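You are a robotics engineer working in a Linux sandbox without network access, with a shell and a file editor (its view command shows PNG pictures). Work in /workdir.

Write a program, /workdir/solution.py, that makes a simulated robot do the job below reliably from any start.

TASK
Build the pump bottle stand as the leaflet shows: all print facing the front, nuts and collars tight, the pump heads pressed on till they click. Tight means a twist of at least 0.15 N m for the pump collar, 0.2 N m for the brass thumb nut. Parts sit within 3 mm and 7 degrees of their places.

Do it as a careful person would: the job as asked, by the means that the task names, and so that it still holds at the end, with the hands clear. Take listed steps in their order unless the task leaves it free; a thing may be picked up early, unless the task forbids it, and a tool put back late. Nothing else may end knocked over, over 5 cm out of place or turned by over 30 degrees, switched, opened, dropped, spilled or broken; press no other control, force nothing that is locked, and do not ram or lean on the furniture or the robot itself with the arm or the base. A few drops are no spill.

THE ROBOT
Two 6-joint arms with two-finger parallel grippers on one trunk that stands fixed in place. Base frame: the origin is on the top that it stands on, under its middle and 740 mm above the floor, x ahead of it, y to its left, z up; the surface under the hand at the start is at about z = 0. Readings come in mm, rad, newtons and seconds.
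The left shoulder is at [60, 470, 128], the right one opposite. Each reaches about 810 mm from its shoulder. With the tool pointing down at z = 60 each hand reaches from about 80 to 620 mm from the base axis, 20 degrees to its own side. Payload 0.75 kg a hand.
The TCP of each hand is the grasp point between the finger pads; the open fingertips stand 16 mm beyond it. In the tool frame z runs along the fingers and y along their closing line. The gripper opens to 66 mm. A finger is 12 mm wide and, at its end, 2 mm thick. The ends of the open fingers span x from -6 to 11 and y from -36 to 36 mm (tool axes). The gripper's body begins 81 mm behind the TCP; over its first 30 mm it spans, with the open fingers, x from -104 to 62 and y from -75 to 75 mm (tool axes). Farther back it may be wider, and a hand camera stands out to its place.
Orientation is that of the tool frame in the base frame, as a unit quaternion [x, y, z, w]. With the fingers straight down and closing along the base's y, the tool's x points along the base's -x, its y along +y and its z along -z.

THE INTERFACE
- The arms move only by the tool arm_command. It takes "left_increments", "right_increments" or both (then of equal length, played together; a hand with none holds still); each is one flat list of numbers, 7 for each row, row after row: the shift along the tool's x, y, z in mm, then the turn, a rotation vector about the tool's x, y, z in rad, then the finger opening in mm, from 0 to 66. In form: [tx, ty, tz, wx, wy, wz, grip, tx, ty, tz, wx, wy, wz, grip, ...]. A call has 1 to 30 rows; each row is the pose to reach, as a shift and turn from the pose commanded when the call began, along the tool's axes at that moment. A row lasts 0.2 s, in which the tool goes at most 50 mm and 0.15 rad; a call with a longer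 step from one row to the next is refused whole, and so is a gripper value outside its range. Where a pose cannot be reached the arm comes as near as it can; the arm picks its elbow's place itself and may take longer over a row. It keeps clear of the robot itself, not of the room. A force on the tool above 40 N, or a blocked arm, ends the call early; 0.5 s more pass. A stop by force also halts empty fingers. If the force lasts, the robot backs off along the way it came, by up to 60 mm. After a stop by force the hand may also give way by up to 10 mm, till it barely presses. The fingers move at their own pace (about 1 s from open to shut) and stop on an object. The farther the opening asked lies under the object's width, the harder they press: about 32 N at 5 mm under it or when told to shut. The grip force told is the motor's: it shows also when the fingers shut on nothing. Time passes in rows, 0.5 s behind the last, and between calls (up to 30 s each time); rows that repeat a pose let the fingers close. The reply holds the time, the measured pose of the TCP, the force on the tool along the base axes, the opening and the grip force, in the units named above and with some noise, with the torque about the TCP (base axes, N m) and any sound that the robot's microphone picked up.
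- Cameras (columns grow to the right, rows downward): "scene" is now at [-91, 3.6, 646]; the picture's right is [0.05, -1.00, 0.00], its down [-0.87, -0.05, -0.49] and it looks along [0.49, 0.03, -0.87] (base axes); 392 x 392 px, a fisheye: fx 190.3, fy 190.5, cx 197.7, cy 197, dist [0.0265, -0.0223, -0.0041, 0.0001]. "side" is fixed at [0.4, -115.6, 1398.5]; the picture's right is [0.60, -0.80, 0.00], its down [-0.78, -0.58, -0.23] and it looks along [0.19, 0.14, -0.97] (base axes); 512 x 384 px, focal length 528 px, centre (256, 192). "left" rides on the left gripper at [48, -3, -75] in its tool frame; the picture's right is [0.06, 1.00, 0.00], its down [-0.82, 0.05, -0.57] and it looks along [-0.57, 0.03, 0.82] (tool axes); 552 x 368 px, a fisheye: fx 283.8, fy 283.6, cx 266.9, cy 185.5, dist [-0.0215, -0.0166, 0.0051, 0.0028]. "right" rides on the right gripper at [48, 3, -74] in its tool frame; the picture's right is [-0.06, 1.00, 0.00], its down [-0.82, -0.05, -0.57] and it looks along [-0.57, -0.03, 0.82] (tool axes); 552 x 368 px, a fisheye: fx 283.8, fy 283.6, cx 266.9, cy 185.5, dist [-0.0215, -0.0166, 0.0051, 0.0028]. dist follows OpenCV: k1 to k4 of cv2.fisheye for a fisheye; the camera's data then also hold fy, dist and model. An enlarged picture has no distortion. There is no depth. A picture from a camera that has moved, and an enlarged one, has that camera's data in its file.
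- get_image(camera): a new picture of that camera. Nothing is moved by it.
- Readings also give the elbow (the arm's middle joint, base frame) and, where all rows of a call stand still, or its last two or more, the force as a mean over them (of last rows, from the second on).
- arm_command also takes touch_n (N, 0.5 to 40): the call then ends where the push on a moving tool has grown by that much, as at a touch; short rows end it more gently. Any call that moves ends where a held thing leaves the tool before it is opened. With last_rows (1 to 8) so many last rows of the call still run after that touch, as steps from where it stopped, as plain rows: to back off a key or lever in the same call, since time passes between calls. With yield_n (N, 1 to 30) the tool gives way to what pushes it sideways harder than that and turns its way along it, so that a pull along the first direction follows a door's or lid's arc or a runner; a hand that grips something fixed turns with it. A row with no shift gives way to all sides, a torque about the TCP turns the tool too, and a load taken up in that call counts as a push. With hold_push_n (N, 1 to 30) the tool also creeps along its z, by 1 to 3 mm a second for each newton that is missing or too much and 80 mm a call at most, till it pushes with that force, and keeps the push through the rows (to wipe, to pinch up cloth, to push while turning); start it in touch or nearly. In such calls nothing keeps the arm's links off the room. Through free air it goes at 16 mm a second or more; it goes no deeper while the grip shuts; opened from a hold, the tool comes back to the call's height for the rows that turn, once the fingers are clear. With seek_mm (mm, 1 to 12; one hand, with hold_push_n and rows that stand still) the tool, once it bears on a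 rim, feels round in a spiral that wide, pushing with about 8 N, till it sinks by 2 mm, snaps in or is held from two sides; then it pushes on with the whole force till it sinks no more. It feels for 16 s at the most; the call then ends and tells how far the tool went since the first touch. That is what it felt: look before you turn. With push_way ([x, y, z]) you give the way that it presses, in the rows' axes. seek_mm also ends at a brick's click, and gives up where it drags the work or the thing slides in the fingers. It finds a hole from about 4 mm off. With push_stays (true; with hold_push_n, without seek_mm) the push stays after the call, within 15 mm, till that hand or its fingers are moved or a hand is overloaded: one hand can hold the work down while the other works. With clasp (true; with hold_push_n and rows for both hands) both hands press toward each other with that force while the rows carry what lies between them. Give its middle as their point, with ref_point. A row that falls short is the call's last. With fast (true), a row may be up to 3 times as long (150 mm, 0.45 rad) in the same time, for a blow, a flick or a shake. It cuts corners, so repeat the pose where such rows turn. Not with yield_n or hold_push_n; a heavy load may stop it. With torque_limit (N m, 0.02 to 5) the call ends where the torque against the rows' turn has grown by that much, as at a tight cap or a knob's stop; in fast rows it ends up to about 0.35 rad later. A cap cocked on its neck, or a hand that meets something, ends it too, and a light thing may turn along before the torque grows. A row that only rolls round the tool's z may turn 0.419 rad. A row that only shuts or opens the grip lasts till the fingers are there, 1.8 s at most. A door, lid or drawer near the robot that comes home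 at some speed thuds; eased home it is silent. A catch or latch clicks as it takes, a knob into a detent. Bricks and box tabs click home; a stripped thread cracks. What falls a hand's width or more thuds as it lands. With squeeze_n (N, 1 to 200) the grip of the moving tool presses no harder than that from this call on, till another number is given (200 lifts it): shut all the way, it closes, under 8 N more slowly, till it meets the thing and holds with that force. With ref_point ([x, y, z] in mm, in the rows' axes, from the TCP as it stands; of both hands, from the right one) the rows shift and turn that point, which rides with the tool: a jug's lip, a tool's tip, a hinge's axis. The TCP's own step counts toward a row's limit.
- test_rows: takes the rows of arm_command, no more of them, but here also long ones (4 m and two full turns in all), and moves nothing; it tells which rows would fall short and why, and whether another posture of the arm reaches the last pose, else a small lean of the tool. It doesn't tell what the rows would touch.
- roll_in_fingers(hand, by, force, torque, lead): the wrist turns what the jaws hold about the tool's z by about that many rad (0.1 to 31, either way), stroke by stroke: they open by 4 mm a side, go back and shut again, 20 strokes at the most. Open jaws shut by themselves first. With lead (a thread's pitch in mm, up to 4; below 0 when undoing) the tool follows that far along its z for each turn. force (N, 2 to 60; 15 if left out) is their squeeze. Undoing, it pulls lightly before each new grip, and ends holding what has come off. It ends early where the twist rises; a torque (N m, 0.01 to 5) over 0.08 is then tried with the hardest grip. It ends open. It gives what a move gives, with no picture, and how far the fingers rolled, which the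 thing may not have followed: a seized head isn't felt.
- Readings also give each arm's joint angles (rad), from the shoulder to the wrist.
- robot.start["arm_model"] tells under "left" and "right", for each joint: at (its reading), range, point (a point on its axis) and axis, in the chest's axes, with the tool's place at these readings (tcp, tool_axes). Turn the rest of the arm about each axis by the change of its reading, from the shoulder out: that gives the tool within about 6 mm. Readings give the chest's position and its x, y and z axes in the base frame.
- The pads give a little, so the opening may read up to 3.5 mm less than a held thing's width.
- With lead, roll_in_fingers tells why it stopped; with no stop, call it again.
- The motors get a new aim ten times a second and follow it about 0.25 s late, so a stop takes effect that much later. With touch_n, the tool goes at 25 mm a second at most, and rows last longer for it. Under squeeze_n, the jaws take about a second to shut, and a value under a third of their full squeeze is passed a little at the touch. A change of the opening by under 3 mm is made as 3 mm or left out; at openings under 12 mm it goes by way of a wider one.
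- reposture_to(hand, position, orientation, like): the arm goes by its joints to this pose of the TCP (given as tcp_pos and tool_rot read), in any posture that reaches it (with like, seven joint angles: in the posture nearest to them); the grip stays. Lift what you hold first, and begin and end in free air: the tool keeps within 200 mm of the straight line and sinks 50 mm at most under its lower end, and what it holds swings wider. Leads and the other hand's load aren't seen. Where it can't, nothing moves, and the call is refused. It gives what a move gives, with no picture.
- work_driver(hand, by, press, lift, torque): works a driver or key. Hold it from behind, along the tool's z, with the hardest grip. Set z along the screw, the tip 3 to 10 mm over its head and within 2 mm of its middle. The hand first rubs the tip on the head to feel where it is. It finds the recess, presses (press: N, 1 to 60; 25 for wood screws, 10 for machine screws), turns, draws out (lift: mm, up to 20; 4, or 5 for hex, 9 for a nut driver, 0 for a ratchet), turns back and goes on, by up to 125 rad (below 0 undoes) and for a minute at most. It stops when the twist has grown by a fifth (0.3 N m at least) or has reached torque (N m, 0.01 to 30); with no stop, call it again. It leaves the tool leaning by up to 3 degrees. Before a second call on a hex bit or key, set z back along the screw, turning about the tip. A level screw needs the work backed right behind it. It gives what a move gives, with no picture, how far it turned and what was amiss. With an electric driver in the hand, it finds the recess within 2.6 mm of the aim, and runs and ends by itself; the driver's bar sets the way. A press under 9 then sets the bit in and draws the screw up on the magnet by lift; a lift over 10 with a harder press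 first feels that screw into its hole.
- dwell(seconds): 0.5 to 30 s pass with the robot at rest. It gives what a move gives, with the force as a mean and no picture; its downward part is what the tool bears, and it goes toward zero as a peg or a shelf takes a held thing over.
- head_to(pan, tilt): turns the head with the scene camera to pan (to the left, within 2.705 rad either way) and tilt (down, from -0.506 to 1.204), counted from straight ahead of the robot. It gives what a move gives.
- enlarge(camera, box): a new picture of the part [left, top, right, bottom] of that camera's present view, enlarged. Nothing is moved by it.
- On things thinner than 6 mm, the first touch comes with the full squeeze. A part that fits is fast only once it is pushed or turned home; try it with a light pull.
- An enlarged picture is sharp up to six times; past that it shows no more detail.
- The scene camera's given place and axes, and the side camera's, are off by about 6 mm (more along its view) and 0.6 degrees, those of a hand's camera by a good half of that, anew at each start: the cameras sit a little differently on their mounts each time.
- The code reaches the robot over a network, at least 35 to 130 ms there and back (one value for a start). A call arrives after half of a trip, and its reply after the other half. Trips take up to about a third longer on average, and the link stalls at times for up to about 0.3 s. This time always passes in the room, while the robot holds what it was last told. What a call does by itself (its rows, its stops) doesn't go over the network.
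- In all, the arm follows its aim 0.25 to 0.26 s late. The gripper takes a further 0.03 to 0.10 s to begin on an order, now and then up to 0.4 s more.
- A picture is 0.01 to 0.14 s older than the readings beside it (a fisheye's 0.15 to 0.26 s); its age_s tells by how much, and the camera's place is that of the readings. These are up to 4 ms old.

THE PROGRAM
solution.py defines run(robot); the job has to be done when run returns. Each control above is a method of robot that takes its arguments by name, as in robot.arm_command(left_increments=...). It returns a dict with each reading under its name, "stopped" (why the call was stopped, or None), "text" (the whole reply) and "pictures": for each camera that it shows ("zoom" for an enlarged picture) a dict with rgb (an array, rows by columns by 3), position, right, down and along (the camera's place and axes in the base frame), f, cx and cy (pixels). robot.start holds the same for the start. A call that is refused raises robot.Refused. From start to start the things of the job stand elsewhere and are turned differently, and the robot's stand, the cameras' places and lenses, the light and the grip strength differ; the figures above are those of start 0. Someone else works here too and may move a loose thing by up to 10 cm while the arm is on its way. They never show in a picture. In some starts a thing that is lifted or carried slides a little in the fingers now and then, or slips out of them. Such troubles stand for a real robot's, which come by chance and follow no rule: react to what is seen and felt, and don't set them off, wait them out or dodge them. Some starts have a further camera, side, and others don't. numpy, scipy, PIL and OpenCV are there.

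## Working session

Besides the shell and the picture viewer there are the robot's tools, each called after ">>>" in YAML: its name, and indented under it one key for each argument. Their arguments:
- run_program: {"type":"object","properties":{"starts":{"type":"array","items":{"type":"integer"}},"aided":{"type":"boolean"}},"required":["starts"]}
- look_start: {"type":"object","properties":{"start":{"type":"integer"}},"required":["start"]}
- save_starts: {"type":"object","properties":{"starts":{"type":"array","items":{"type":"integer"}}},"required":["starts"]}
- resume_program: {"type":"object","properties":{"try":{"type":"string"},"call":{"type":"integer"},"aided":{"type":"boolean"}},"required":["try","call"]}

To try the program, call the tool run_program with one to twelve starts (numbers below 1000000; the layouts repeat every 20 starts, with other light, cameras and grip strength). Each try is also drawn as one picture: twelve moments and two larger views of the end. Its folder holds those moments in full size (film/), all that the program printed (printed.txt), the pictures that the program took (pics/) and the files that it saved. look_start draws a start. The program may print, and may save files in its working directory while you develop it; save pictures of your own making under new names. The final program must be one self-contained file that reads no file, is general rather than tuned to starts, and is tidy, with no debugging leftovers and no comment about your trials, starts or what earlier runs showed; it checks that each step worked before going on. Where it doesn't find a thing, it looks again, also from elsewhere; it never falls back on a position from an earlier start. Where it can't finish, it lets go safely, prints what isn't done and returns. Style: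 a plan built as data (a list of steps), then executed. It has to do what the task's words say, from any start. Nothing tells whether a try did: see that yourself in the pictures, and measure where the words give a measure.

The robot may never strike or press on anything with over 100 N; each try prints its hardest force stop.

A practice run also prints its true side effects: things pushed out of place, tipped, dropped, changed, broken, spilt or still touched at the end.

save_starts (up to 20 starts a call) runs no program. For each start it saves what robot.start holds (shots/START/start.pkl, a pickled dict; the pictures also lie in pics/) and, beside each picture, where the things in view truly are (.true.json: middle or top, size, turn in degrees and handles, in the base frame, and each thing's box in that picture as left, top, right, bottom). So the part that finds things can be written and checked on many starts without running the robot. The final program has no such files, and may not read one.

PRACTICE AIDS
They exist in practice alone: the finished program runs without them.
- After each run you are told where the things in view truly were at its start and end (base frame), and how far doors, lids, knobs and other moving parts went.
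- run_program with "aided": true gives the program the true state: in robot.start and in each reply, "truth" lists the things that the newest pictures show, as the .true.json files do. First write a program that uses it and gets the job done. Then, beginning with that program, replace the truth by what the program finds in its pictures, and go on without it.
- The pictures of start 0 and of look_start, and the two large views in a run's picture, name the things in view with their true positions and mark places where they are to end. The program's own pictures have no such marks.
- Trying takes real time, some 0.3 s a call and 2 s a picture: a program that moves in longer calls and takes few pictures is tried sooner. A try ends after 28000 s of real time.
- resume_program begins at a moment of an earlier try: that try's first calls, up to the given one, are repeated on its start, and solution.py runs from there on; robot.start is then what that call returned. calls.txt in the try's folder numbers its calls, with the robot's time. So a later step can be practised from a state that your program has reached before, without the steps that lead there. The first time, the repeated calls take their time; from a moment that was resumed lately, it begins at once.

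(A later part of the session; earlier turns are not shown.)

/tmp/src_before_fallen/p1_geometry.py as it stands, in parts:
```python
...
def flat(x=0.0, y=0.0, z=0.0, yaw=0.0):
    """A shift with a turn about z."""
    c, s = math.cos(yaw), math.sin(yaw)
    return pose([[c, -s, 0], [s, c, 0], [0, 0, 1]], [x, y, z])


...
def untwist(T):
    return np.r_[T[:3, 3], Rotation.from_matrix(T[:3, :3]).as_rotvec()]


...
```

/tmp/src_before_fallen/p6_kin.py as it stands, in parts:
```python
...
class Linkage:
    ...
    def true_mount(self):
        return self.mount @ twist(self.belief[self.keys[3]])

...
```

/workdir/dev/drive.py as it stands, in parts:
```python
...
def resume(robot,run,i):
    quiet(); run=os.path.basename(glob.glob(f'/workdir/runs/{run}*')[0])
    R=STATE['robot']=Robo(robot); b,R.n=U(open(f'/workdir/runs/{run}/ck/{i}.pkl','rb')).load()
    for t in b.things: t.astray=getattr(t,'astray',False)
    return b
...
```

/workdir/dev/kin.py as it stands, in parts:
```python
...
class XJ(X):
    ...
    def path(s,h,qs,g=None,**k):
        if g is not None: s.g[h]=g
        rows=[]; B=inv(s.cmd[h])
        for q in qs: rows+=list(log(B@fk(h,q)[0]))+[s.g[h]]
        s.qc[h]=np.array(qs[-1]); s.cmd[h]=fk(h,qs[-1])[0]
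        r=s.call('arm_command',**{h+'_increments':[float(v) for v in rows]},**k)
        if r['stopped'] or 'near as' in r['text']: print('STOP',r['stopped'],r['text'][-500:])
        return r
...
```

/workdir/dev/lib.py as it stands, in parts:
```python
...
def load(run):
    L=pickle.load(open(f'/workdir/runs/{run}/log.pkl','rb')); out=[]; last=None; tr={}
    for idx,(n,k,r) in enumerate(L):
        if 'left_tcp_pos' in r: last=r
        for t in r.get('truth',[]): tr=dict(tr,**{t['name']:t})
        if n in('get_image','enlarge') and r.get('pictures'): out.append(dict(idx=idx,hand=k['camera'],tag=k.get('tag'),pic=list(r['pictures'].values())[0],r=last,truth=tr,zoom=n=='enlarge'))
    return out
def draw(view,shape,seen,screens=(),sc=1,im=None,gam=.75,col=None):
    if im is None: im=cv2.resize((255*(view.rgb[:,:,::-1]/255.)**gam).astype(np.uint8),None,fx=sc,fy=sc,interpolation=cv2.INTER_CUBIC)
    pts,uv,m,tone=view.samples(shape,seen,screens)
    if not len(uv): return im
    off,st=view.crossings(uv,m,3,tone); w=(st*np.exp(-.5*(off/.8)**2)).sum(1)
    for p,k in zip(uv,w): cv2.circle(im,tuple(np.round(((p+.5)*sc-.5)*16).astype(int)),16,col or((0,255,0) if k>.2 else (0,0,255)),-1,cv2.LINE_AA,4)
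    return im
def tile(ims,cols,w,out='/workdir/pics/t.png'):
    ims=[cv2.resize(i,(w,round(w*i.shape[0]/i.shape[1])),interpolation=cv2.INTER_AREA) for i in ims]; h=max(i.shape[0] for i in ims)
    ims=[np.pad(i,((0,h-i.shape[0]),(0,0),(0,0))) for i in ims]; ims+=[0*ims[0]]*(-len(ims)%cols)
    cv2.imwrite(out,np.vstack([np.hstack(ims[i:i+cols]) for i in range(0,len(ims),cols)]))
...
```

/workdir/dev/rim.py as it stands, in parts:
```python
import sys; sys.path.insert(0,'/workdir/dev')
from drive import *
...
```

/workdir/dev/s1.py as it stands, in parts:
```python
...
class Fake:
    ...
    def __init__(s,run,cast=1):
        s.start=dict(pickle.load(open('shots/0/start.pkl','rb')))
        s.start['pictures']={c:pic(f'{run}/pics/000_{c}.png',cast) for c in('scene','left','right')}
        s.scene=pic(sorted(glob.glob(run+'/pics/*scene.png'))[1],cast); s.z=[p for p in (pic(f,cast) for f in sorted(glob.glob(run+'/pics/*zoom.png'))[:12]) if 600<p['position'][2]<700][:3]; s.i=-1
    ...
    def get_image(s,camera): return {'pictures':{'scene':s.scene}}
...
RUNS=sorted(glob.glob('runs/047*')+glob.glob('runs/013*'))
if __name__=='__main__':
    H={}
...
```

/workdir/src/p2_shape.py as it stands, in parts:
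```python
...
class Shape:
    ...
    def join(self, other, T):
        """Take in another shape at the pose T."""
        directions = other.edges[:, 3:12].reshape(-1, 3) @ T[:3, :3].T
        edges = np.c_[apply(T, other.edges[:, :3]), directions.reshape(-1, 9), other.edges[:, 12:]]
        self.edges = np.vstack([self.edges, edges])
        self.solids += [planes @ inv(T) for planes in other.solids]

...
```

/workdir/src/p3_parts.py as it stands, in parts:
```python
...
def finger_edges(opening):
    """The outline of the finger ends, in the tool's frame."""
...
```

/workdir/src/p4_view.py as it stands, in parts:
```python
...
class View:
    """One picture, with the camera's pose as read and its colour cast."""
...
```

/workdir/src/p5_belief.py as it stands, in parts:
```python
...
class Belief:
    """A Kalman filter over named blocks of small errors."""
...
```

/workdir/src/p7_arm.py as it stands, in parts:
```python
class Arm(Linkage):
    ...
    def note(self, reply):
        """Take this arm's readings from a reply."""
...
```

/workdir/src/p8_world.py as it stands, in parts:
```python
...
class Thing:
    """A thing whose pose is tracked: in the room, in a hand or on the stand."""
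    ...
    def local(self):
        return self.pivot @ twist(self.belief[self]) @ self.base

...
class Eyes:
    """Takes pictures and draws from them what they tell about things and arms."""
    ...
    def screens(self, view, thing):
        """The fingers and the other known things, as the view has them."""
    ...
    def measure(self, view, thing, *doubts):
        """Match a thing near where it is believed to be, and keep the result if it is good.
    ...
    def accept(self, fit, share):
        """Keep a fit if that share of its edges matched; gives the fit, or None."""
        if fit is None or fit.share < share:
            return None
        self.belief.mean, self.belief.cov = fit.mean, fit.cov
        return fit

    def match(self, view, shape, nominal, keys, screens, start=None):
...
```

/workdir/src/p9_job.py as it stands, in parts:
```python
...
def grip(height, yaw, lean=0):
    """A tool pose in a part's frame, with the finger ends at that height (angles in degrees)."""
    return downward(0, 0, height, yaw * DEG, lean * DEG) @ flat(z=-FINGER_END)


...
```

```bash
cd /workdir; for r in 1013 1017; do echo == $r; python3 - <<E
import re
L=[l.split() for l in open('runs/058_start$r/calls.txt')]
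out=[];p=0
for l in L:
    t=float(l[1]); out.append(f"{l[0]}:{l[3][:3]}{t-p:.0f}"); p=t
i=[k for k,l in enumerate(L) if l[3]=='reposture_to']; print([k+1 for k in i])
j=[k for k in range(len(L)-3) if all(L[k+m][3]=='enlarge' for m in range(3))]; print([k+1 for k in j])
a=[k for k in j if k>20][0]
print(' '.join(out[a-45:a+60]))
E
done; sed -n 1,200p dev/lib.py | cut -c1-200
```

```text
== 1013
[3, 4, 390, 418, 598, 744, 799, 852]
[5, 420, 421, 460, 461, 506, 507]
375:arm2 376:arm8 377:arm1 378:arm2 379:arm4 380:enl0 381:arm2 382:arm1 383:arm1 384:arm1 385:arm2 386:arm4 387:arm1 388:arm1 389:arm1 390:rep1 391:arm2 392:enl0 393:arm2 394:arm1 395:arm1 396:arm1 397:arm1 398:arm1 399:arm1 400:arm1 401:arm2 402:enl0 403:tes1 404:arm1 405:arm4 406:enl0 407:arm2 408:enl0 409:arm2 410:arm1 411:arm1 412:arm2 413:enl0 414:arm4 415:arm1 416:arm1 417:arm1 418:rep1 419:arm4 420:enl0 421:enl0 422:enl0 423:enl0 424:arm26 425:enl0 426:tes6 427:arm2 428:arm4 429:enl0 430:tes0 431:arm1 432:arm4 433:arm4 434:enl0 435:arm2 436:enl0 437:arm2 438:arm1 439:arm2 440:enl0 441:arm4 442:arm6 443:arm4 444:enl0 445:arm2 446:arm2 447:arm1 448:arm1 449:arm2 450:arm3 451:arm3 452:arm3 453:arm2 454:arm4 455:enl0 456:arm6 457:arm1 458:arm2 459:arm2 460:enl0 461:enl0 462:enl0 463:enl0 464:arm23 465:enl0 466:tes6 467:arm2 468:arm2 469:enl0 470:tes0 471:arm1 472:arm3 473:arm3 474:enl0 475:arm2 476:enl0 477:arm2 478:arm1 479:arm2
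== 1017
[3, 4, 311, 416, 601, 756, 819, 882]
[5, 313, 314, 445, 446]
268:get0 269:get7 270:arm1 271:arm1 272:arm1 273:arm1 274:arm6 275:arm3 276:get0 277:enl7 278:arm3 279:get0 280:get0 281:arm1 282:arm1 283:arm1 284:arm6 285:arm1 286:arm1 287:arm2 288:arm1 289:get0 290:arm5 291:arm6 292:tes0 293:arm5 294:enl0 295:arm2 296:enl0 297:arm1 298:arm1 299:arm1 300:arm1 301:arm1 302:arm1 303:arm1 304:arm2 305:enl0 306:arm2 307:arm1 308:arm1 309:arm1 310:arm2 311:rep1 312:arm4 313:enl0 314:enl0 315:enl0 316:enl0 317:arm25 318:enl0 319:tes5 320:arm2 321:arm2 322:enl0 323:arm2 324:enl0 325:arm2 326:arm1 327:arm2 328:enl0 329:arm3 330:arm4 331:enl0 332:enl0 333:arm3 334:enl0 335:enl0 336:arm1 337:arm1 338:arm6 339:arm5 340:arm1 341:arm1 342:arm1 343:arm1 344:arm4 345:enl0 346:arm2 347:arm1 348:arm2 349:arm10 350:arm1 351:arm1 352:arm4 353:enl0 354:arm2 355:arm1 356:arm1 357:arm2 358:arm9 359:arm1 360:arm1 361:arm4 362:enl0 363:arm2 364:arm1 365:arm1 366:arm2 367:arm6 368:arm1 369:arm1 370:arm4 371:enl0 372:arm2
"""dev: load the source sections into one namespace"""
import glob,os,pickle,sys,time
for _f in sorted(glob.glob('/workdir/src/p*.py')):
    exec(compile(open(_f).read(),_f,'exec'),globals())
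np.set_printoptions(precision=2,suppress=True,linewidth=200)
def load(run):
    L=pickle.load(open(f'/workdir/runs/{run}/log.pkl','rb')); out=[]; last=None; tr={}
    for idx,(n,k,r) in enumerate(L):
        if 'left_tcp_pos' in r: last=r
        for t in r.get('truth',[]): tr=dict(tr,**{t['name']:t})
        if n in('get_image','enlarge') and r.get('pictures'): out.append(dict(idx=idx,hand=k['camera'],tag=k.get('tag'),pic=list(r['pictures'].values())[0],r=last,truth=tr,zoom=n=='enlarge'))
    return out
def draw(view,shape,seen,screens=(),sc=1,im=None,gam=.75,col=None):
    if im is None: im=cv2.resize((255*(view.rgb[:,:,::-1]/255.)**gam).astype(np.uint8),None,fx=sc,fy=sc,interpolation=cv2.INTER_CUBIC)
    pts,uv,m,tone=view.samples(shape,seen,screens)
    if not len(uv): return im
    off,st=view.crossings(uv,m,3,tone); w=(st*np.exp(-.5*(off/.8)**2)).sum(1)
    for p,k in zip(uv,w): cv2.circle(im,tuple(np.round(((p+.5)*sc-.5)*16).astype(int)),16,col or((0,255,0) if k>.2 else (0,0,255)),-1,cv2.LINE_AA,4)
    return im
def tile(ims,cols,w,out='/workdir/pics/t.png'):
    ims=[cv2.resize(i,(w,round(w*i.shape[0]/i.shape[1])),interpolation=cv2.INTER_AREA) for i in ims]; h=max(i.shape[0] for i in ims)
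    ims=[np.pad(i,((0,h-i.shape[0]),(0,0),(0,0))) for i in ims]; ims+=[0*ims[0]]*(-len(ims)%cols)
    cv2.imwrite(out,np.vstack([np.hstack(ims[i:i+cols]) for i in range(0,len(ims),cols)]))
def readT(r,h): return pose(Rotation.from_quat(r[h+'_tool_rot']).as_matrix(),r[h+'_tcp_pos'])
def bundle(make,d,free,items,blurs=(3,2,1.2,.8),verbose=True,sig=3.):
    """items: dicts with view, seen, prior(6 sd, object frame), arg, screens; fits the dims in free"""
    d=dict(d); d0=dict(d)
    for it in items: it.setdefault('seen0',it['seen'])
    for b in blurs:
      for rep in range(2):
        k=len(free); H=np.diag([(sig if abs(d0[n])>1 else .3)**-2 for n in free]+[0.]*6*len(items)); g=np.zeros(len(H)); g[:k]=-np.diag(H)[:k]*[d[n]-d0[n] for n in free]; sh=[]
        for i,it in enumerate(items):
            v,T=it['view'],it['seen']; S=make(d,it.get('arg')); pts,uv,m,tone=v.samples(S,T,it.get('screens',()))
            sl=slice(k+6*i,k+6*i+6); L=np.diag(np.array(it['prior'],float)**-2); H[sl,sl]+=L; g[sl]-=L@untwist(inv(it['seen0'])@T)
            if len(uv)<8: sh.append(0); continue
            bb=b*it.get('scale',1); off,st=v.crossings(uv,m,round(2+1.6*bb),tone); vote=st*np.exp(-.5*(off/bb)**2); tot=vote.sum(1)+1e-9; w=tot/(tot+.25); sh.append((w>.45).mean()); gap=(vote*off).sum
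            J=np.zeros((len(uv),len(H)))
            for j in range(6): J[:,k+6*i+j]=((v.project(apply(T@twist(np.eye(6)[j]*1e-4),pts))-uv)*m).sum(1)/1e-4
            eye=inv(T)[:3,3]
            for j,n in enumerate(free):
                p2=make(dict(d,**{n:d[n]+1e-4}),it.get('arg')).outline(eye)[0]; D=norm(pts[:,None]-p2[None]); near=D.argmin(1); ok=D.min(1)<.02
                J[:,j]=ok*((v.project(apply(T,p2[near]))-uv)*m).sum(1)/1e-4
            H+=J.T@(J*w[:,None]); g+=J.T@(w*gap)
        x=np.linalg.solve(H,g)
        for j,n in enumerate(free): d[n]+=x[j]
        for i,it in enumerate(items): it['seen']=it['seen']@twist(x[k+6*i:k+6*i+6])
    if verbose: sd=np.sqrt(np.diag(np.linalg.inv(H))); print(' '.join(f'{n}={d[n]:.2f}±{sd[j]:.2f}' for j,n in enumerate(free)),'| share',np.round(sh,2))
    return d
```

```bash
cd /workdir; cat > dev/pc.py <<'E'
"""pc.py RUN cols width call-from call-to : raw pictures of these calls"""
import sys,glob,cv2,numpy as np
sys.path.insert(0,'/workdir/dev')
from lib import tile
def table(run):
    run=glob.glob(f'/workdir/runs/{run}*')[0]
    calls=[int(l.split()[0]) for l in open(run+'/calls.txt') if l.split()[3] in('enlarge','get_image')]
    fs=sorted((f for f in glob.glob(run+'/pics/*.png') if not f.split('/')[-1].startswith('000')),key=lambda f:int(f.split('/')[-1].split('_')[0]))
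    assert len(fs)==len(calls),(len(fs),len(calls))
    return dict(zip(calls,fs))
if __name__=='__main__':
    ims=[]; cols,w=int(sys.argv[1]),int(sys.argv[2])
    for spec in sys.argv[3:]:
        run,cs=spec.split(':'); T=table(run)
        for c in cs.split(','):
            a,b=(c.split('-')*2)[:2] if '-' not in c else c.split('-')
            for n in range(int(a),int(b)+1):
                if n in T:
                    im=cv2.imread(T[n]); im=(255*(im/255.)**.75).astype(np.uint8); cv2.putText(im,f'{run[-4:]}:{n}',(8,30),0,1,(0,255,255),2); ims.append(im)
    tile(ims,cols,w)
E
python3 dev/pc.py 5 330 058_start1013:406-420,425,429,434,436,440,444,455,460,465,469 058_start1017:294-313,318,322
```

```text
(no output)
```

View /workdir/pics/t.png

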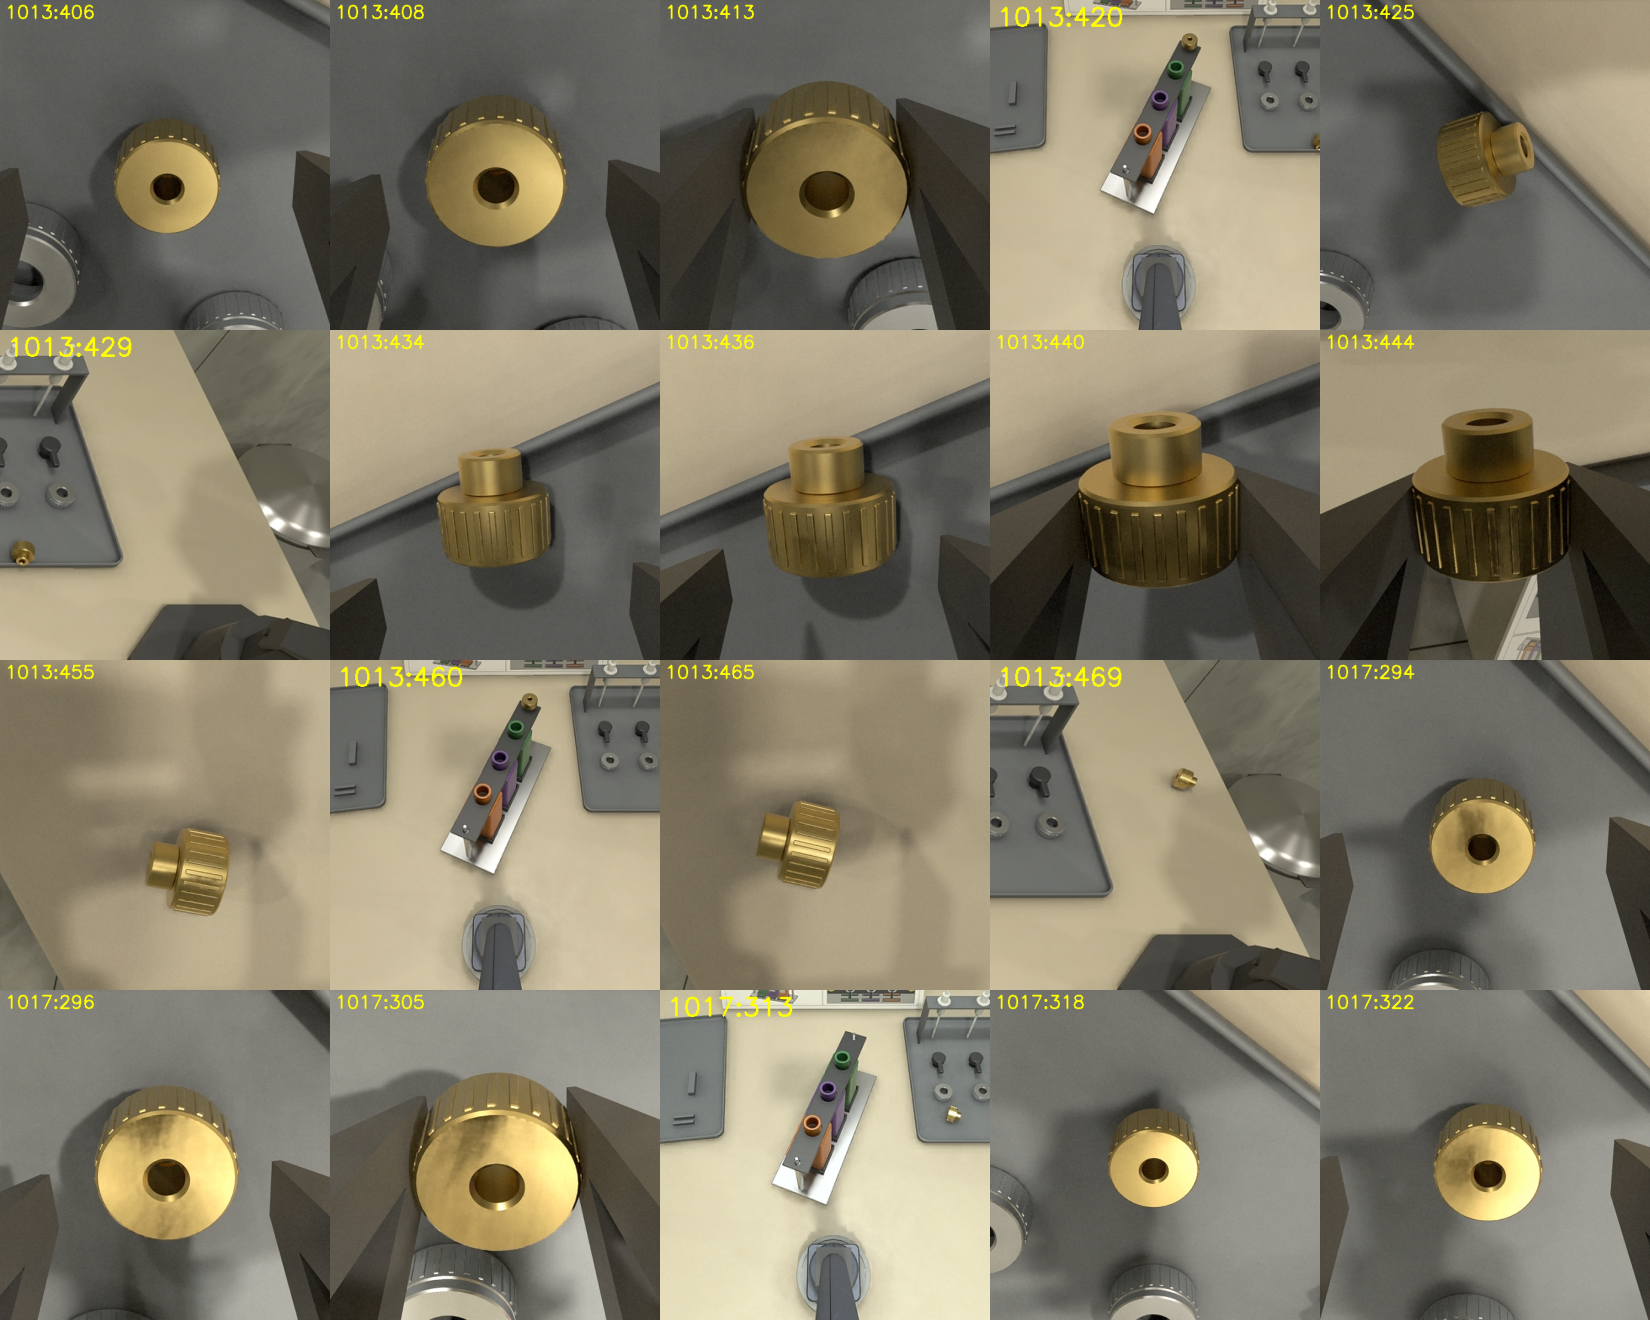

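```bash
cd /workdir; for f in runs/0[345]*/log.txt; do awk -v F=${f:5:14} '/^== /{s=$3" "$4" "$5} /^!! recover/{print F, prev, "|", substr($0,1,110)} {prev=substr($0,1,90)}' $f; done | grep -v "050_start218\|not found\|out of reach" | cut -c1-230 | tail -50; cat runs/054*/printed.txt | head -60
```

```text
047_start204/l stand: the right arm was stopped on its way | !! recover [58] [('left', 66.0, None), ('right', 0.0, None)] bottle stand [260.0, 80.0, 62.0] y-101.0 t0
047_start204/l locking bar: the stand is not where it was seen | !! recover [346] [('left', 37.0, 'locking bar'), ('right', 11.9, None)] locking bar [244.0, 120.0, 140.0] y-20
047_start204/l locking bar: the stand is not where it was seen | !! recover [358] [('left', 37.0, 'locking bar'), ('right', 11.9, None)] locking bar [243.0, 119.0, 137.0] y-20
047_start204/l locking bar: the stand is not where it was seen | !! recover [370] [('left', 37.0, 'locking bar'), ('right', 11.9, None)] locking bar [244.0, 118.0, 137.0] y-20
047_start204/l locking bar: the stand is not where it was seen | !! recover [382] [('left', 37.0, 'locking bar'), ('right', 11.9, None)] locking bar [244.0, 119.0, 139.0] y-20
047_start204/l locking bar: the stand is not where it was seen | !! recover [394] [('left', 37.0, 'locking bar'), ('right', 11.9, None)] locking bar [243.0, 117.0, 139.0] y-20
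047_start205/l stand: the left arm was stopped on its way | !! recover [75] [('left', 10.3, None), ('right', 43.7, None)] bottle stand [271.0, -30.0, 62.0] y-169.0 t0
047_start205/l conditioner pump collar: the conditioner pump collar does not sit right | !! recover [787] [('left', 48.8, None), ('right', 44.3, None)] pump collar [289.0, -23.0, 128.0] y-91.0 t0; pu
047_start205/l conditioner pump collar: the conditioner pump collar does not sit right | !! recover [816] [('left', 48.8, None), ('right', 43.9, None)] pump collar [289.0, -23.0, 128.0] y-91.0 t0; pu
047_start205/l conditioner pump collar: the conditioner pump collar does not sit right | !! recover [849] [('left', 48.8, None), ('right', 43.9, None)] pump collar [289.0, -23.0, 128.0] y-91.0 t0; pu
047_start205/l conditioner pump collar: the conditioner pump collar does not sit right | !! recover [887] [('left', 48.8, None), ('right', 43.9, None)] pump collar [289.0, -23.0, 128.0] y-91.0 t0; pu
047_start205/l conditioner pump collar: the conditioner pump collar does not sit right | !! recover [924] [('left', 48.8, None), ('right', 43.9, None)] pump collar [289.0, -23.0, 128.0] y-91.0 t0; pu
047_start206/l locking bar: the locking bar does not sit right | !! recover [265] [('left', 49.0, None), ('right', 43.7, None)] locking bar [244.0, 9.0, 111.0] y-19.0 t0
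047_start206/l shampoo pump body: the shampoo pump body does not go in | !! recover [580] [('left', 49.0, None), ('right', 11.7, 'shampoo pump body')] pump body [300.0, -18.0, 96.0] y
047_start206/l shampoo pump body: the shampoo pump body does not go in | !! recover [650] [('left', 49.0, None), ('right', 11.7, 'shampoo pump body')] pump body [300.0, -18.0, 96.0] y
047_start206/l body wash pump collar: the body wash pump collar does not sit right | !! recover [924] [('left', 49.0, None), ('right', 44.2, None)] pump collar [298.0, -22.0, 128.0] y-29.0 t0; pu
047_start208/l locking bar: the stand is not where it was seen | !! recover [240] [('left', 36.8, 'locking bar'), ('right', 43.8, None)] locking bar [237.0, 9.0, 134.0] y-19.0
047_start208/l locking bar: the stand is not where it was seen | !! recover [252] [('left', 36.8, 'locking bar'), ('right', 43.8, None)] locking bar [237.0, 8.0, 136.0] y-19.0
047_start208/l locking bar: the stand is not where it was seen | !! recover [264] [('left', 36.8, 'locking bar'), ('right', 43.8, None)] locking bar [238.0, 9.0, 134.0] y-20.0
047_start208/l locking bar: the stand is not where it was seen | !! recover [276] [('left', 36.8, 'locking bar'), ('right', 43.8, None)] locking bar [237.0, 9.0, 136.0] y-20.0
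047_start208/l locking bar: the stand is not where it was seen | !! recover [288] [('left', 36.8, 'locking bar'), ('right', 43.8, None)] locking bar [237.0, 9.0, 137.0] y-19.0
050_start210/l conditioner pump collar: the conditioner pump collar is not where it was seen | !! recover [615] [('left', 48.9, None), ('right', 51.9, None)] pump collar [301.0, -21.0, 128.0] y-93.0 t0; pu
050_start211/l conditioner pump collar: the conditioner pump collar does not go in | !! recover [679] [('left', 49.0, None), ('right', 31.0, 'conditioner pump collar')] pump collar [297.0, -26.0,
050_start211/l shampoo pump head: the shampoo pump head does not sit right | !! recover [830] [('left', 49.0, None), ('right', 35.5, None)] pump head [300.0, -15.0, 162.0] y161.0 t3; pump
050_start215/l conditioner pump collar: the conditioner pump collar is not where it was seen | !! recover [654] [('left', 49.0, None), ('right', 51.7, None)] pump collar [288.0, -22.0, 128.0] y-29.0 t0; pu
050_start216/l right thumb nut: the right thumb nut is not where it was seen | !! recover [396] [('left', 49.0, None), ('right', 44.5, None)] 
050_start216/l right thumb nut: the right thumb nut is not where it was seen | !! recover [407] [('left', 49.0, None), ('right', 44.5, None)] 
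050_start216/l right thumb nut: the grip on the right thumb nut failed | !! recover [425] [('left', 49.0, None), ('right', 27.2, None)] 
050_start216/l right thumb nut: the grip on the right thumb nut failed | !! recover [441] [('left', 49.0, None), ('right', 27.4, None)] 
050_start216/l right thumb nut: the grip on the right thumb nut failed | !! recover [457] [('left', 49.0, None), ('right', 27.2, None)] 
050_start217/l locking bar: the locking bar does not sit right | !! recover [301] [('left', 48.8, None), ('right', 43.6, None)] locking bar [242.0, 7.0, 111.0] y-21.0 t0
050_start217/l locking bar: the grip on the locking bar failed | !! recover [323] [('left', 21.8, None), ('right', 43.6, None)] locking bar [242.0, 7.0, 111.0] y-21.0 t0
050_start217/l locking bar: the grip on the locking bar failed | !! recover [338] [('left', 22.1, None), ('right', 43.6, None)] locking bar [242.0, 7.0, 111.0] y-21.0 t0
050_start217/l locking bar: the grip on the locking bar failed | !! recover [359] [('left', 22.1, None), ('right', 43.6, None)] locking bar [242.0, 7.0, 111.0] y-21.0 t0
050_start217/l locking bar: the grip on the locking bar failed | !! recover [376] [('left', 21.8, None), ('right', 43.6, None)] locking bar [243.0, 6.0, 111.0] y-21.0 t0
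050_start219/l conditioner sign: the conditioner sign is not where it was seen | !! recover [115] [('left', 65.8, None), ('right', 43.7, None)] conditioner sign [231.0, 386.0, 17.0] y-84.0 t0
050_start224/l locking bar: the locking bar does not go in | !! recover [340] [('left', 37.0, 'locking bar'), ('right', 43.8, None)] locking bar [242.0, 10.0, 132.0] y-20.
050_start224/l left thumb nut: the left thumb nut is not where it was seen | !! recover [403] [('left', 49.0, None), ('right', 43.8, None)] 
050_start224/l right thumb nut: the right thumb nut is not where it was seen | !! recover [529] [('left', 49.0, None), ('right', 44.6, None)] 
050_start224/l right thumb nut: the right thumb nut is not where it was seen | !! recover [540] [('left', 49.0, None), ('right', 44.6, None)] 
050_start224/l right thumb nut: the right thumb nut is not where it was seen | !! recover [551] [('left', 49.0, None), ('right', 44.6, None)] 
050_start224/l right thumb nut: the right thumb nut is not where it was seen | !! recover [562] [('left', 49.0, None), ('right', 44.6, None)] 
050_start224/l right thumb nut: the right thumb nut is not where it was seen | !! recover [573] [('left', 49.0, None), ('right', 44.6, None)] 
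052_start216/l right thumb nut: the right thumb nut is not where it was seen | !! recover [396] [('left', 49.0, None), ('right', 44.5, None)] 
055_start1001/ left thumb nut: the left thumb nut is not where it was seen | !! recover [289] [('left', 49.0, None), ('right', 43.4, None)] 
055_start1004/ right thumb nut: the right arm was stopped while lining up | !! recover [422] [('left', 49.0, None), ('right', 37.4, None)] 
055_start1004/ right thumb nut: the right arm was stopped while lining up | !! recover [444] [('left', 49.0, None), ('right', 36.8, None)] 
055_start1004/ right thumb nut: the right arm was stopped while lining up | !! recover [466] [('left', 49.0, None), ('right', 37.0, None)] 
055_start1004/ right thumb nut: the right arm was stopped while lining up | !! recover [490] [('left', 49.0, None), ('right', 37.0, None)] 
055_start1005/ stand: the left arm was stopped on its way | !! recover [75] [('left', 10.2, None), ('right', 43.7, None)] bottle stand [272.0, -30.0, 62.0] y-168.0 t0
Done.
stand: the right arm was stopped on its way
left thumb nut: the left thumb nut is not where it was seen
left thumb nut: the left thumb nut is not seen on its thread
left thumb nut: the left thumb nut does not sit right
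left thumb nut: the right arm was stopped on its way
left thumb nut: the right arm was stopped on its way
left thumb nut: the right arm was stopped on its way
right hand: the right arm was stopped on its way
right hand: the right arm was stopped on its way
Not done: left thumb nut, right thumb nut, shampoo pump body, conditioner pump body, body wash pump body, shampoo pump collar, conditioner pump collar, body wash pump collar, shampoo pump head, conditioner pump head, body wash pump head
stand: the right arm was stopped on its way
stand: the right arm was stopped on its way
left thumb nut: the left thumb nut is not where it was seen
right thumb nut: the right thumb nut is not where it was seen
body wash pump head: the body wash pump head is out of reach
body wash pump head: the body wash pump head is out of reach
body wash pump head: the body wash pump head is out of reach
body wash pump head: the body wash pump head is out of reach
body wash pump head: the body wash pump head is out of reach
body wash pump head: the body wash pump head is out of reach
Not done: body wash pump head
Done.
conditioner bottle: the conditioner bottle is not seen on the stand
right thumb nut: the right arm was stopped while lining up
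right thumb nut: the right arm was stopped while lining up
Done.
stand: the left arm was stopped on its way
Done.
Done.
Done.
Done.
left thumb nut: the left thumb nut is not where it was seen
Done.
locking bar: the left arm was stopped on its way
Done.
Done.
```

```bash
cd /workdir; sed -n 455,520p runs/058_start1013/calls.txt | awk '{printf "%s:%s ", $1, substr($4,1,3)}'; echo; sed -n 400,500p runs/058_start1017/calls.txt | awk '{printf "%s:%s ", $1, substr($4,1,3)}'; python3 dev/pc.py 6 280 058_start1013:474-505,511-530 058_start1017:428-444,450-490
```

```text
455:enl 456:arm 457:arm 458:arm 459:arm 460:enl 461:enl 462:enl 463:enl 464:arm 465:enl 466:tes 467:arm 468:arm 469:enl 470:tes 471:arm 472:arm 473:arm 474:enl 475:arm 476:enl 477:arm 478:arm 479:arm 480:enl 481:arm 482:arm 483:arm 484:enl 485:arm 486:arm 487:arm 488:arm 489:arm 490:arm 491:arm 492:arm 493:arm 494:arm 495:enl 496:tes 497:arm 498:arm 499:enl 500:arm 501:enl 502:arm 503:arm 504:arm 505:arm 506:enl 507:enl 508:enl 509:enl 510:arm 511:enl 512:tes 513:arm 514:arm 515:enl 516:arm 517:enl 518:arm 519:arm 520:arm 
400:arm 401:arm 402:arm 403:arm 404:arm 405:arm 406:arm 407:enl 408:arm 409:arm 410:arm 411:arm 412:arm 413:arm 414:arm 415:arm 416:rep 417:arm 418:enl 419:arm 420:arm 421:arm 422:arm 423:arm 424:arm 425:arm 426:arm 427:arm 428:arm 429:arm 430:arm 431:arm 432:arm 433:arm 434:arm 435:arm 436:enl 437:tes 438:arm 439:arm 440:enl 441:arm 442:arm 443:arm 444:arm 445:enl 446:enl 447:enl 448:enl 449:arm 450:enl 451:tes 452:arm 453:arm 454:enl 455:tes 456:arm 457:arm 458:arm 459:enl 460:arm 461:enl 462:arm 463:arm 464:arm 465:enl 466:arm 467:arm 468:arm 469:enl 470:arm 471:arm 472:arm 473:arm 474:arm 475:arm 476:arm 477:arm 478:arm 479:arm 480:enl 481:tes 482:arm 483:arm 484:enl 485:tes 486:arm 487:arm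 488:arm 489:enl 490:arm 491:enl 492:arm 493:arm 494:arm 495:enl 496:arm 497:arm 498:arm 499:enl 500:arm 
```

View /workdir/pics/t.png

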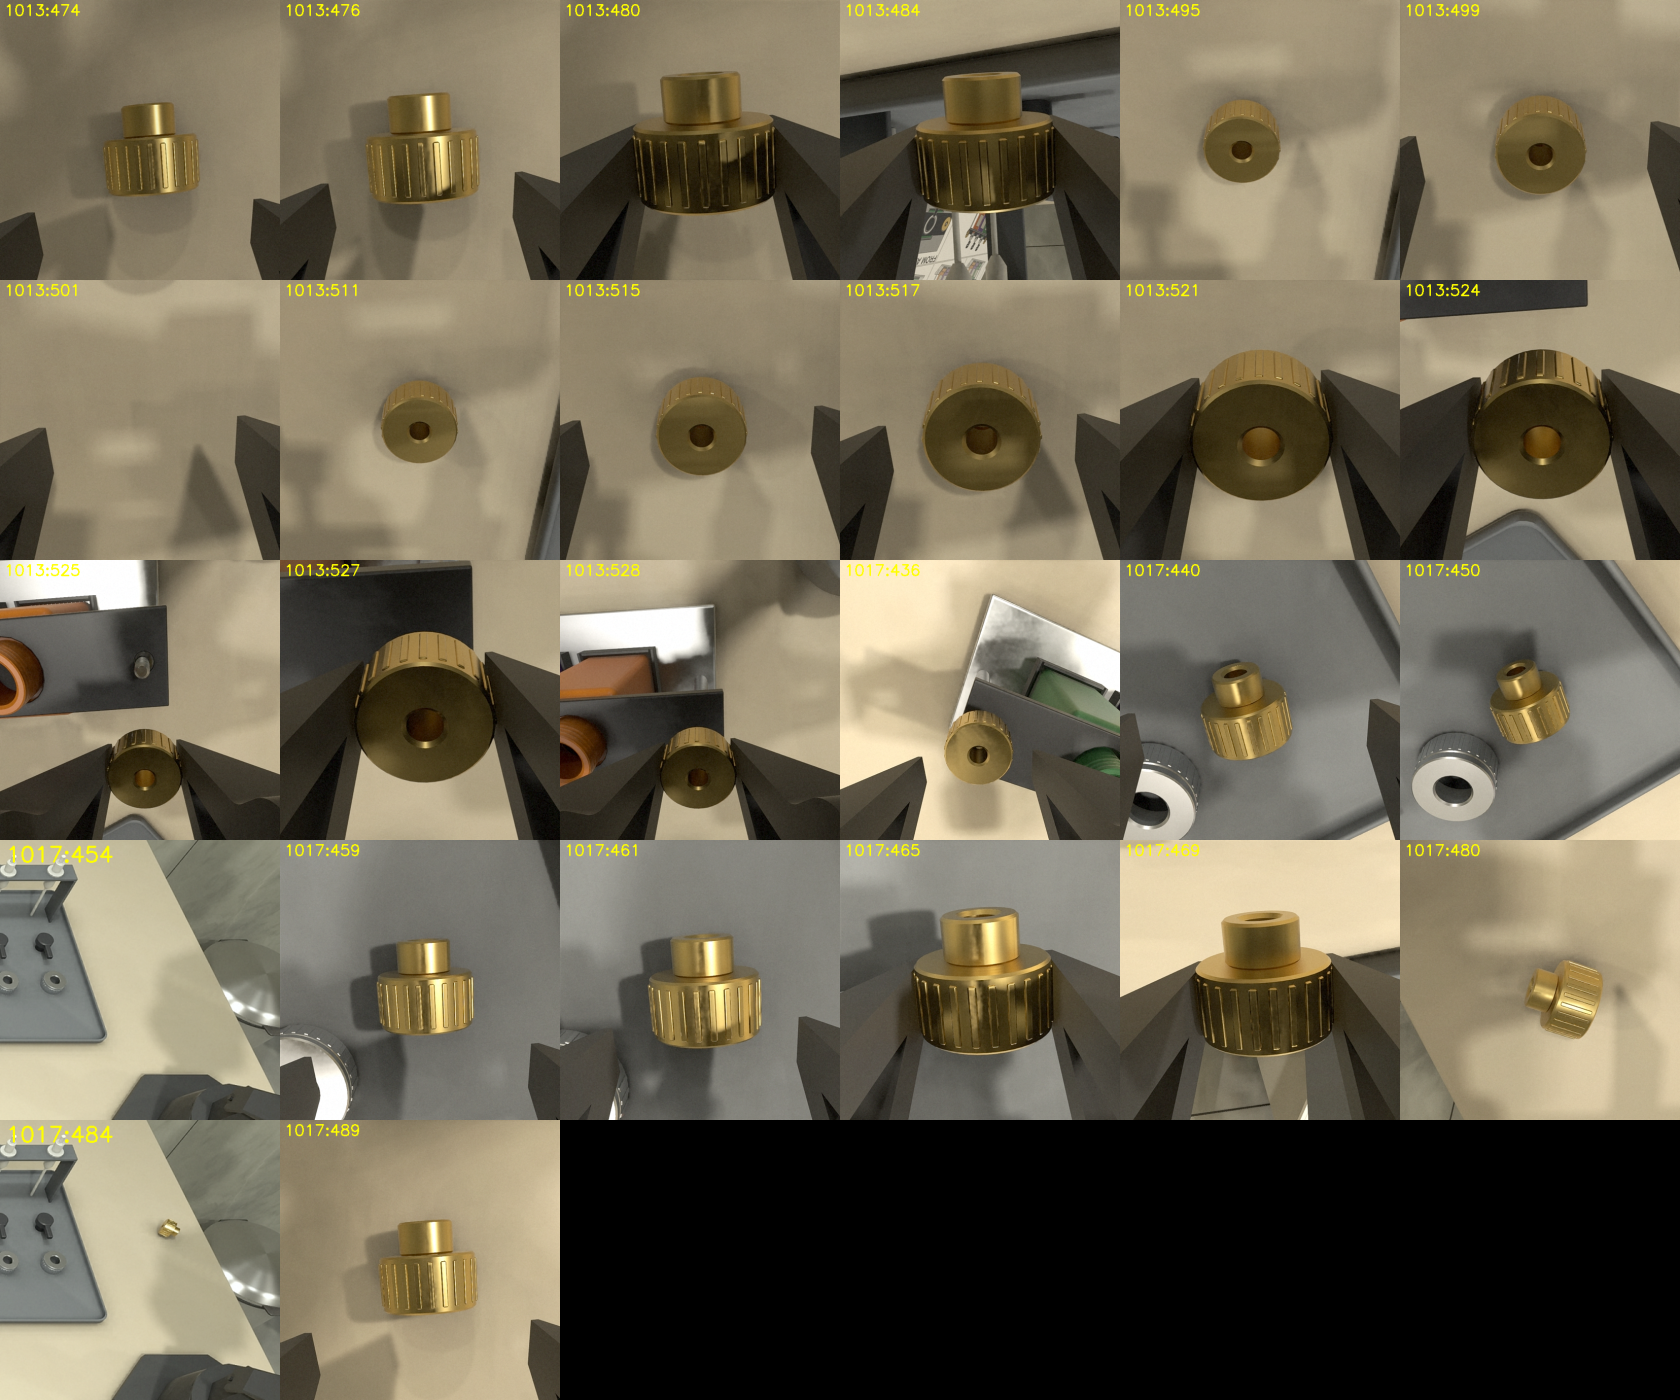

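```bash
cd /workdir; cat > solution.py <<'E'
import numpy as np, pickle
def run(robot):
    L=[]
    def show(r):
        print(r['left_tcp_pos'],r['left_wrist_force'],r['left_grip_width'],r['stopped'])
        p=robot.get_image(camera='left'); L.append((r,p['pictures']['left']))
    show(robot.start)
    for k in range(6):
        show(robot.arm_command(left_increments=[0,0,2,0,0,0,0, 0,0,4,0,0,0,0, 0,0,4,0,0,0,0]))
    pickle.dump(L,open('bar.pkl','wb'))
E
```

```text
(no output)
```

>>> resume_program:
  try: "058_start1041"
  call: 270

```text
start 1041: the program ran to its end; ended at 622 s after 13 calls; force stops 0; side effects: stand bottle1 is still touched; stand bar is still touched; picture: runs/060_start1041/film.png
truly, at the start (base frame, mm): bottle stand middle [326.0, 76.0, 62.0], turned -119.0 degrees; shampoo bottle middle [400.0, 385.0, 65.0], turned 72.0 degrees; shampoo sign middle [217.0, 309.0, 17.0], turned -90.0 degrees; pump body middle [440.0, -150.0, 72.0], turned -90.0 degrees; conditioner bottle middle [396.0, 267.0, 65.0], turned 171.0 degrees; conditioner sign middle [218.0, 449.0, 17.0], turned -90.0 degrees; pump body middle [440.0, -220.0, 72.0], turned -90.0 degrees; body wash bottle middle [393.0, 462.0, 65.0], turned -90.0 degrees; body wash sign middle [218.0, 379.0, 17.0], turned -90.0 degrees; pump body middle [440.0, -290.0, 72.0], turned -90.0 degrees; locking bar middle [293.0, 379.0, 18.0], turned -90.0 degrees; pump collar middle [305.0, -150.0, 13.0], turned -90.0 degrees; pump head middle [364.0, -150.0, 17.0], turned -90.0 degrees; pump collar middle [305.0, -220.0, 13.0], turned -90.0 degrees; pump head middle [364.0, -220.0, 17.0], turned -90.0 degrees; pump collar middle [305.0, -290.0, 13.0], turned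 -90.0 degrees
truly, at the end (base frame, mm): bottle stand middle [244.0, 6.0, 62.0], turned 160.0 degrees; shampoo bottle middle [302.0, -16.0, 69.0], turned 160.0 degrees; shampoo sign middle [315.0, 21.0, 21.0], turned 159.0 degrees; pump body middle [440.0, -150.0, 72.0], turned -90.0 degrees; conditioner bottle middle [244.0, 6.0, 69.0], turned 160.0 degrees; conditioner sign middle [257.0, 42.0, 21.0], turned 160.0 degrees; pump body middle [440.0, -220.0, 72.0], turned -90.0 degrees; body wash bottle middle [186.0, 29.0, 69.0], turned 160.0 degrees; body wash sign middle [199.0, 64.0, 21.0], turned 159.0 degrees; pump body middle [440.0, -290.0, 72.0], turned -90.0 degrees; locking bar middle [239.0, -7.0, 131.0], turned -22.0 degrees; pump collar middle [305.0, -150.0, 13.0], turned -90.0 degrees; pump head middle [364.0, -150.0, 17.0], turned -90.0 degrees; pump collar middle [305.0, -220.0, 13.0], turned -90.0 degrees; pump head middle [364.0, -220.0, 17.0], turned -90.0 degrees; pump collar middle [305.0, -290.0, 13.0], turned -90.0 degrees
[242.6, 0.1, 138.1] [0.4, -1.2, 10.2] 37.0 None
[241.3, -0.0, 131.2] [-0.2, 0.9, 7.0] 30.5 None
[241.3, -1.2, 131.0] [2.1, -8.8, 15.0] 30.5 None
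[241.6, -0.7, 126.8] [1.9, -8.0, 14.9] 27.8 None
[241.8, -1.4, 126.4] [3.2, -10.6, 20.7] 27.8 None
[242.2, -1.7, 125.5] [3.0, -7.1, 20.7] 27.8 None
[242.1, -1.7, 123.4] [3.7, -10.0, 21.8] 27.8 None
```

```bash
cd /workdir; cat > dev/b1.py <<'E'
import sys; sys.path.insert(0,'/workdir/dev')
from lib import *
import json, pc
from PIL import Image
def pic(f):
    d=json.load(open(f[:-4]+'.json')); d['rgb']=np.array(Image.open(f).convert('RGB')); return d
T=pc.table('058_start1041')
L=pickle.load(open('runs/060_start1041/bar.pkl','rb'))
ims=[cv2.resize((255*(p['rgb'][:,:,::-1]/255.)**.6).astype(np.uint8),None,fx=1.5,fy=1.5) for p in [pic(T[265])]+[l[1] for l in L[:3]]]
tile(ims,2,828)
E
python3 dev/b1.py
```

```text
(no output)
```

View /workdir/pics/t.png

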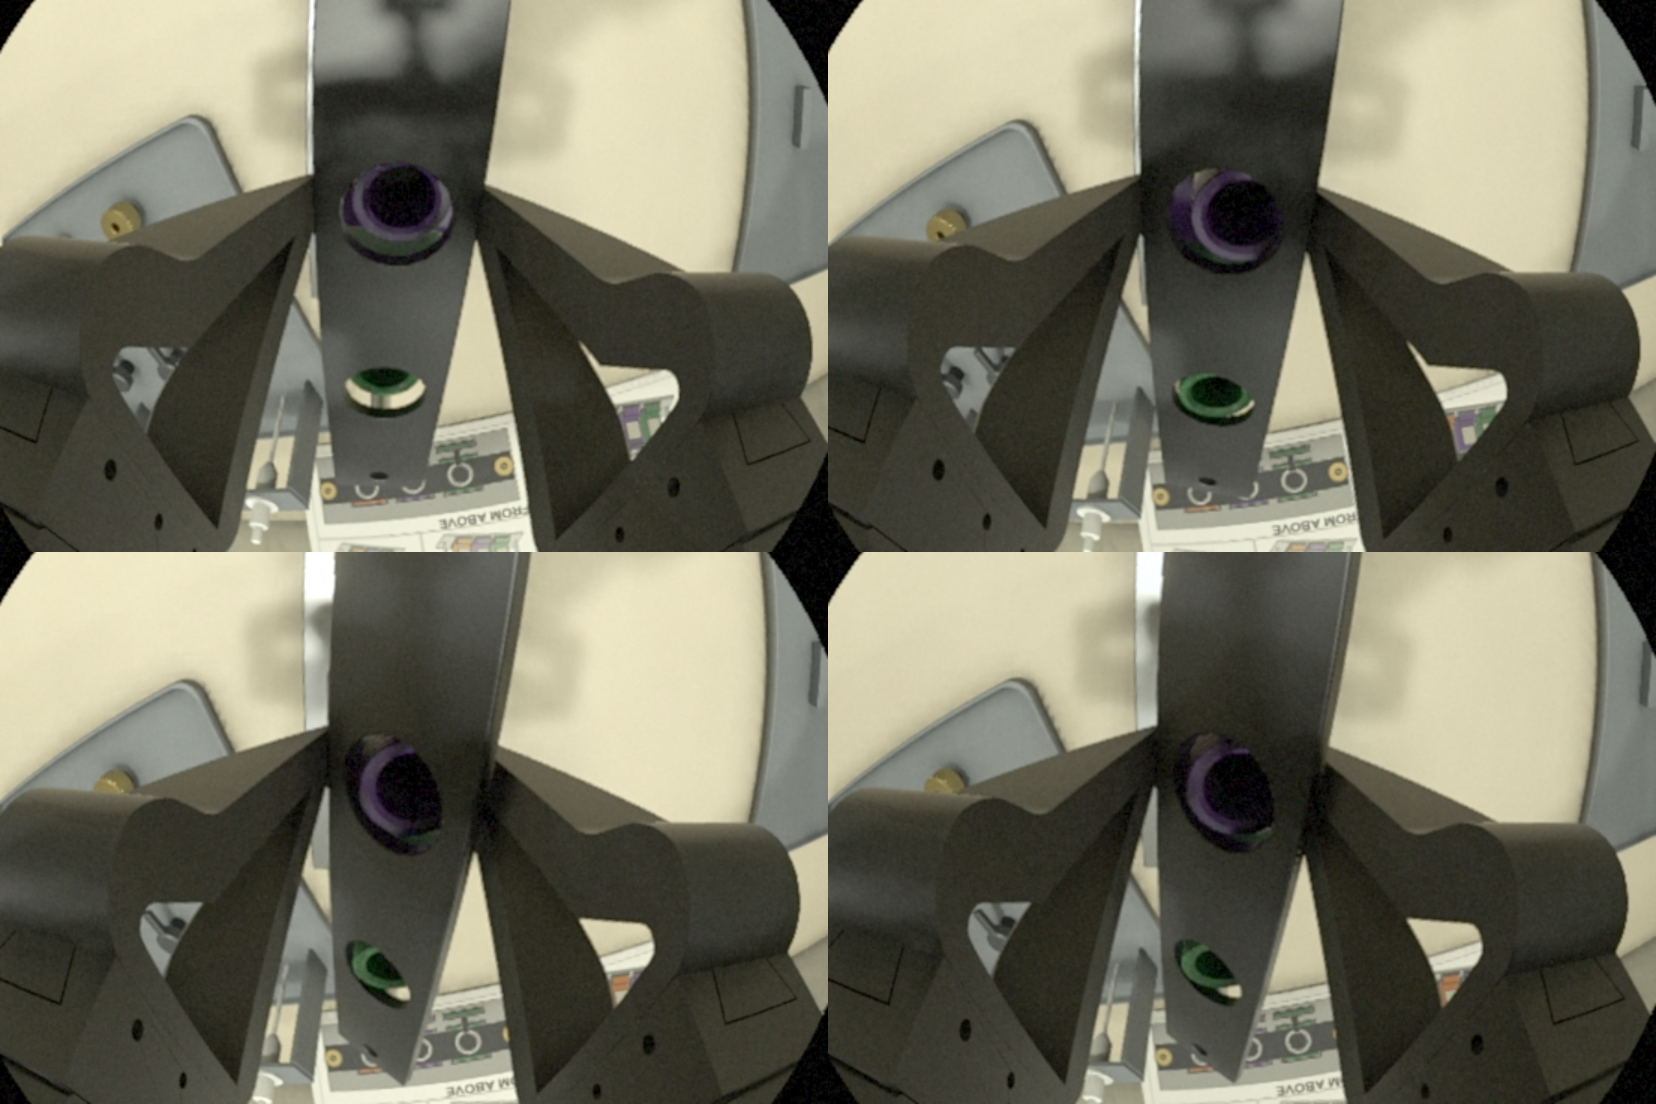

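```bash
cd /workdir; cat >> dev/b1.py <<'E'
class R: start=None
S=pickle.load(open('shots/0/start.pkl','rb')) if os.path.exists('shots/0/start.pkl') else None
r0=L[0][0]
class Rob:
    start=dict(r0,pictures={})
B=Belief(); arm=Arm('left',B,Rob); bar=Thing('bar',BAR,B,'black'); E=Eyes(Rob,B,[bar])
cast=np.ones(3)
v0=View(pic(T[265]),cast,arm)
shape=finger_edges(arm.opening)
fit=E.match(v0,shape,lambda: inv(arm.true_mount()),arm.keys[3:],()); print('fingers',fit.share); E.accept(fit,.3)
bar.put(inv(grip(-1,180)),[4,1,2,1,2,2],arm,flat(z=10)); arm.held=bar
print(E.measure(v0,bar,*SLIDES).share, untwist(grip(-1,180)@bar.local), bar.local[1,2]/DEG)
st=B.state; ims=[]
for extra in ([],[[1,1,2,8,3,1]]):
  for r,p in L[:2]:
    B.state=st; arm.note(r); v=View(p,cast,arm); t=time.time(); f=E.measure(v,bar,*SLIDES,*extra)
    print(extra,f and (round(f.share,2),round(f.surprise,1)),bar.local[:3,3],round(bar.local[1,2]/DEG,1),round(time.time()-t,1))
    ims.append(draw(v,BAR.shape,inv(arm.true_mount())@bar.local,E.screens(v,bar),1.5))
T=pc.table('058_start1041'); ims+=[cv2.imread(T[308])]
tile(ims,3,560)
E
python3 dev/b1.py
```

```text
fingers 0.8
0.8795180722891566 [ 0.42 -0.03 -0.29 -0.    0.   -0.  ] -0.13203071059614863
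[] (np.float64(0.82), 3.6) [ 0.18  0.56 11.97] -7.6 4.7
[] None [ 0.42  0.03 15.29] -0.1 4.7
[[1, 1, 2, 8, 3, 1]] (np.float64(0.82), 3.6) [ 0.18  0.56 11.97] -7.6 5.1
[[1, 1, 2, 8, 3, 1]] None [ 0.42  0.03 15.29] -0.1 5.1
```

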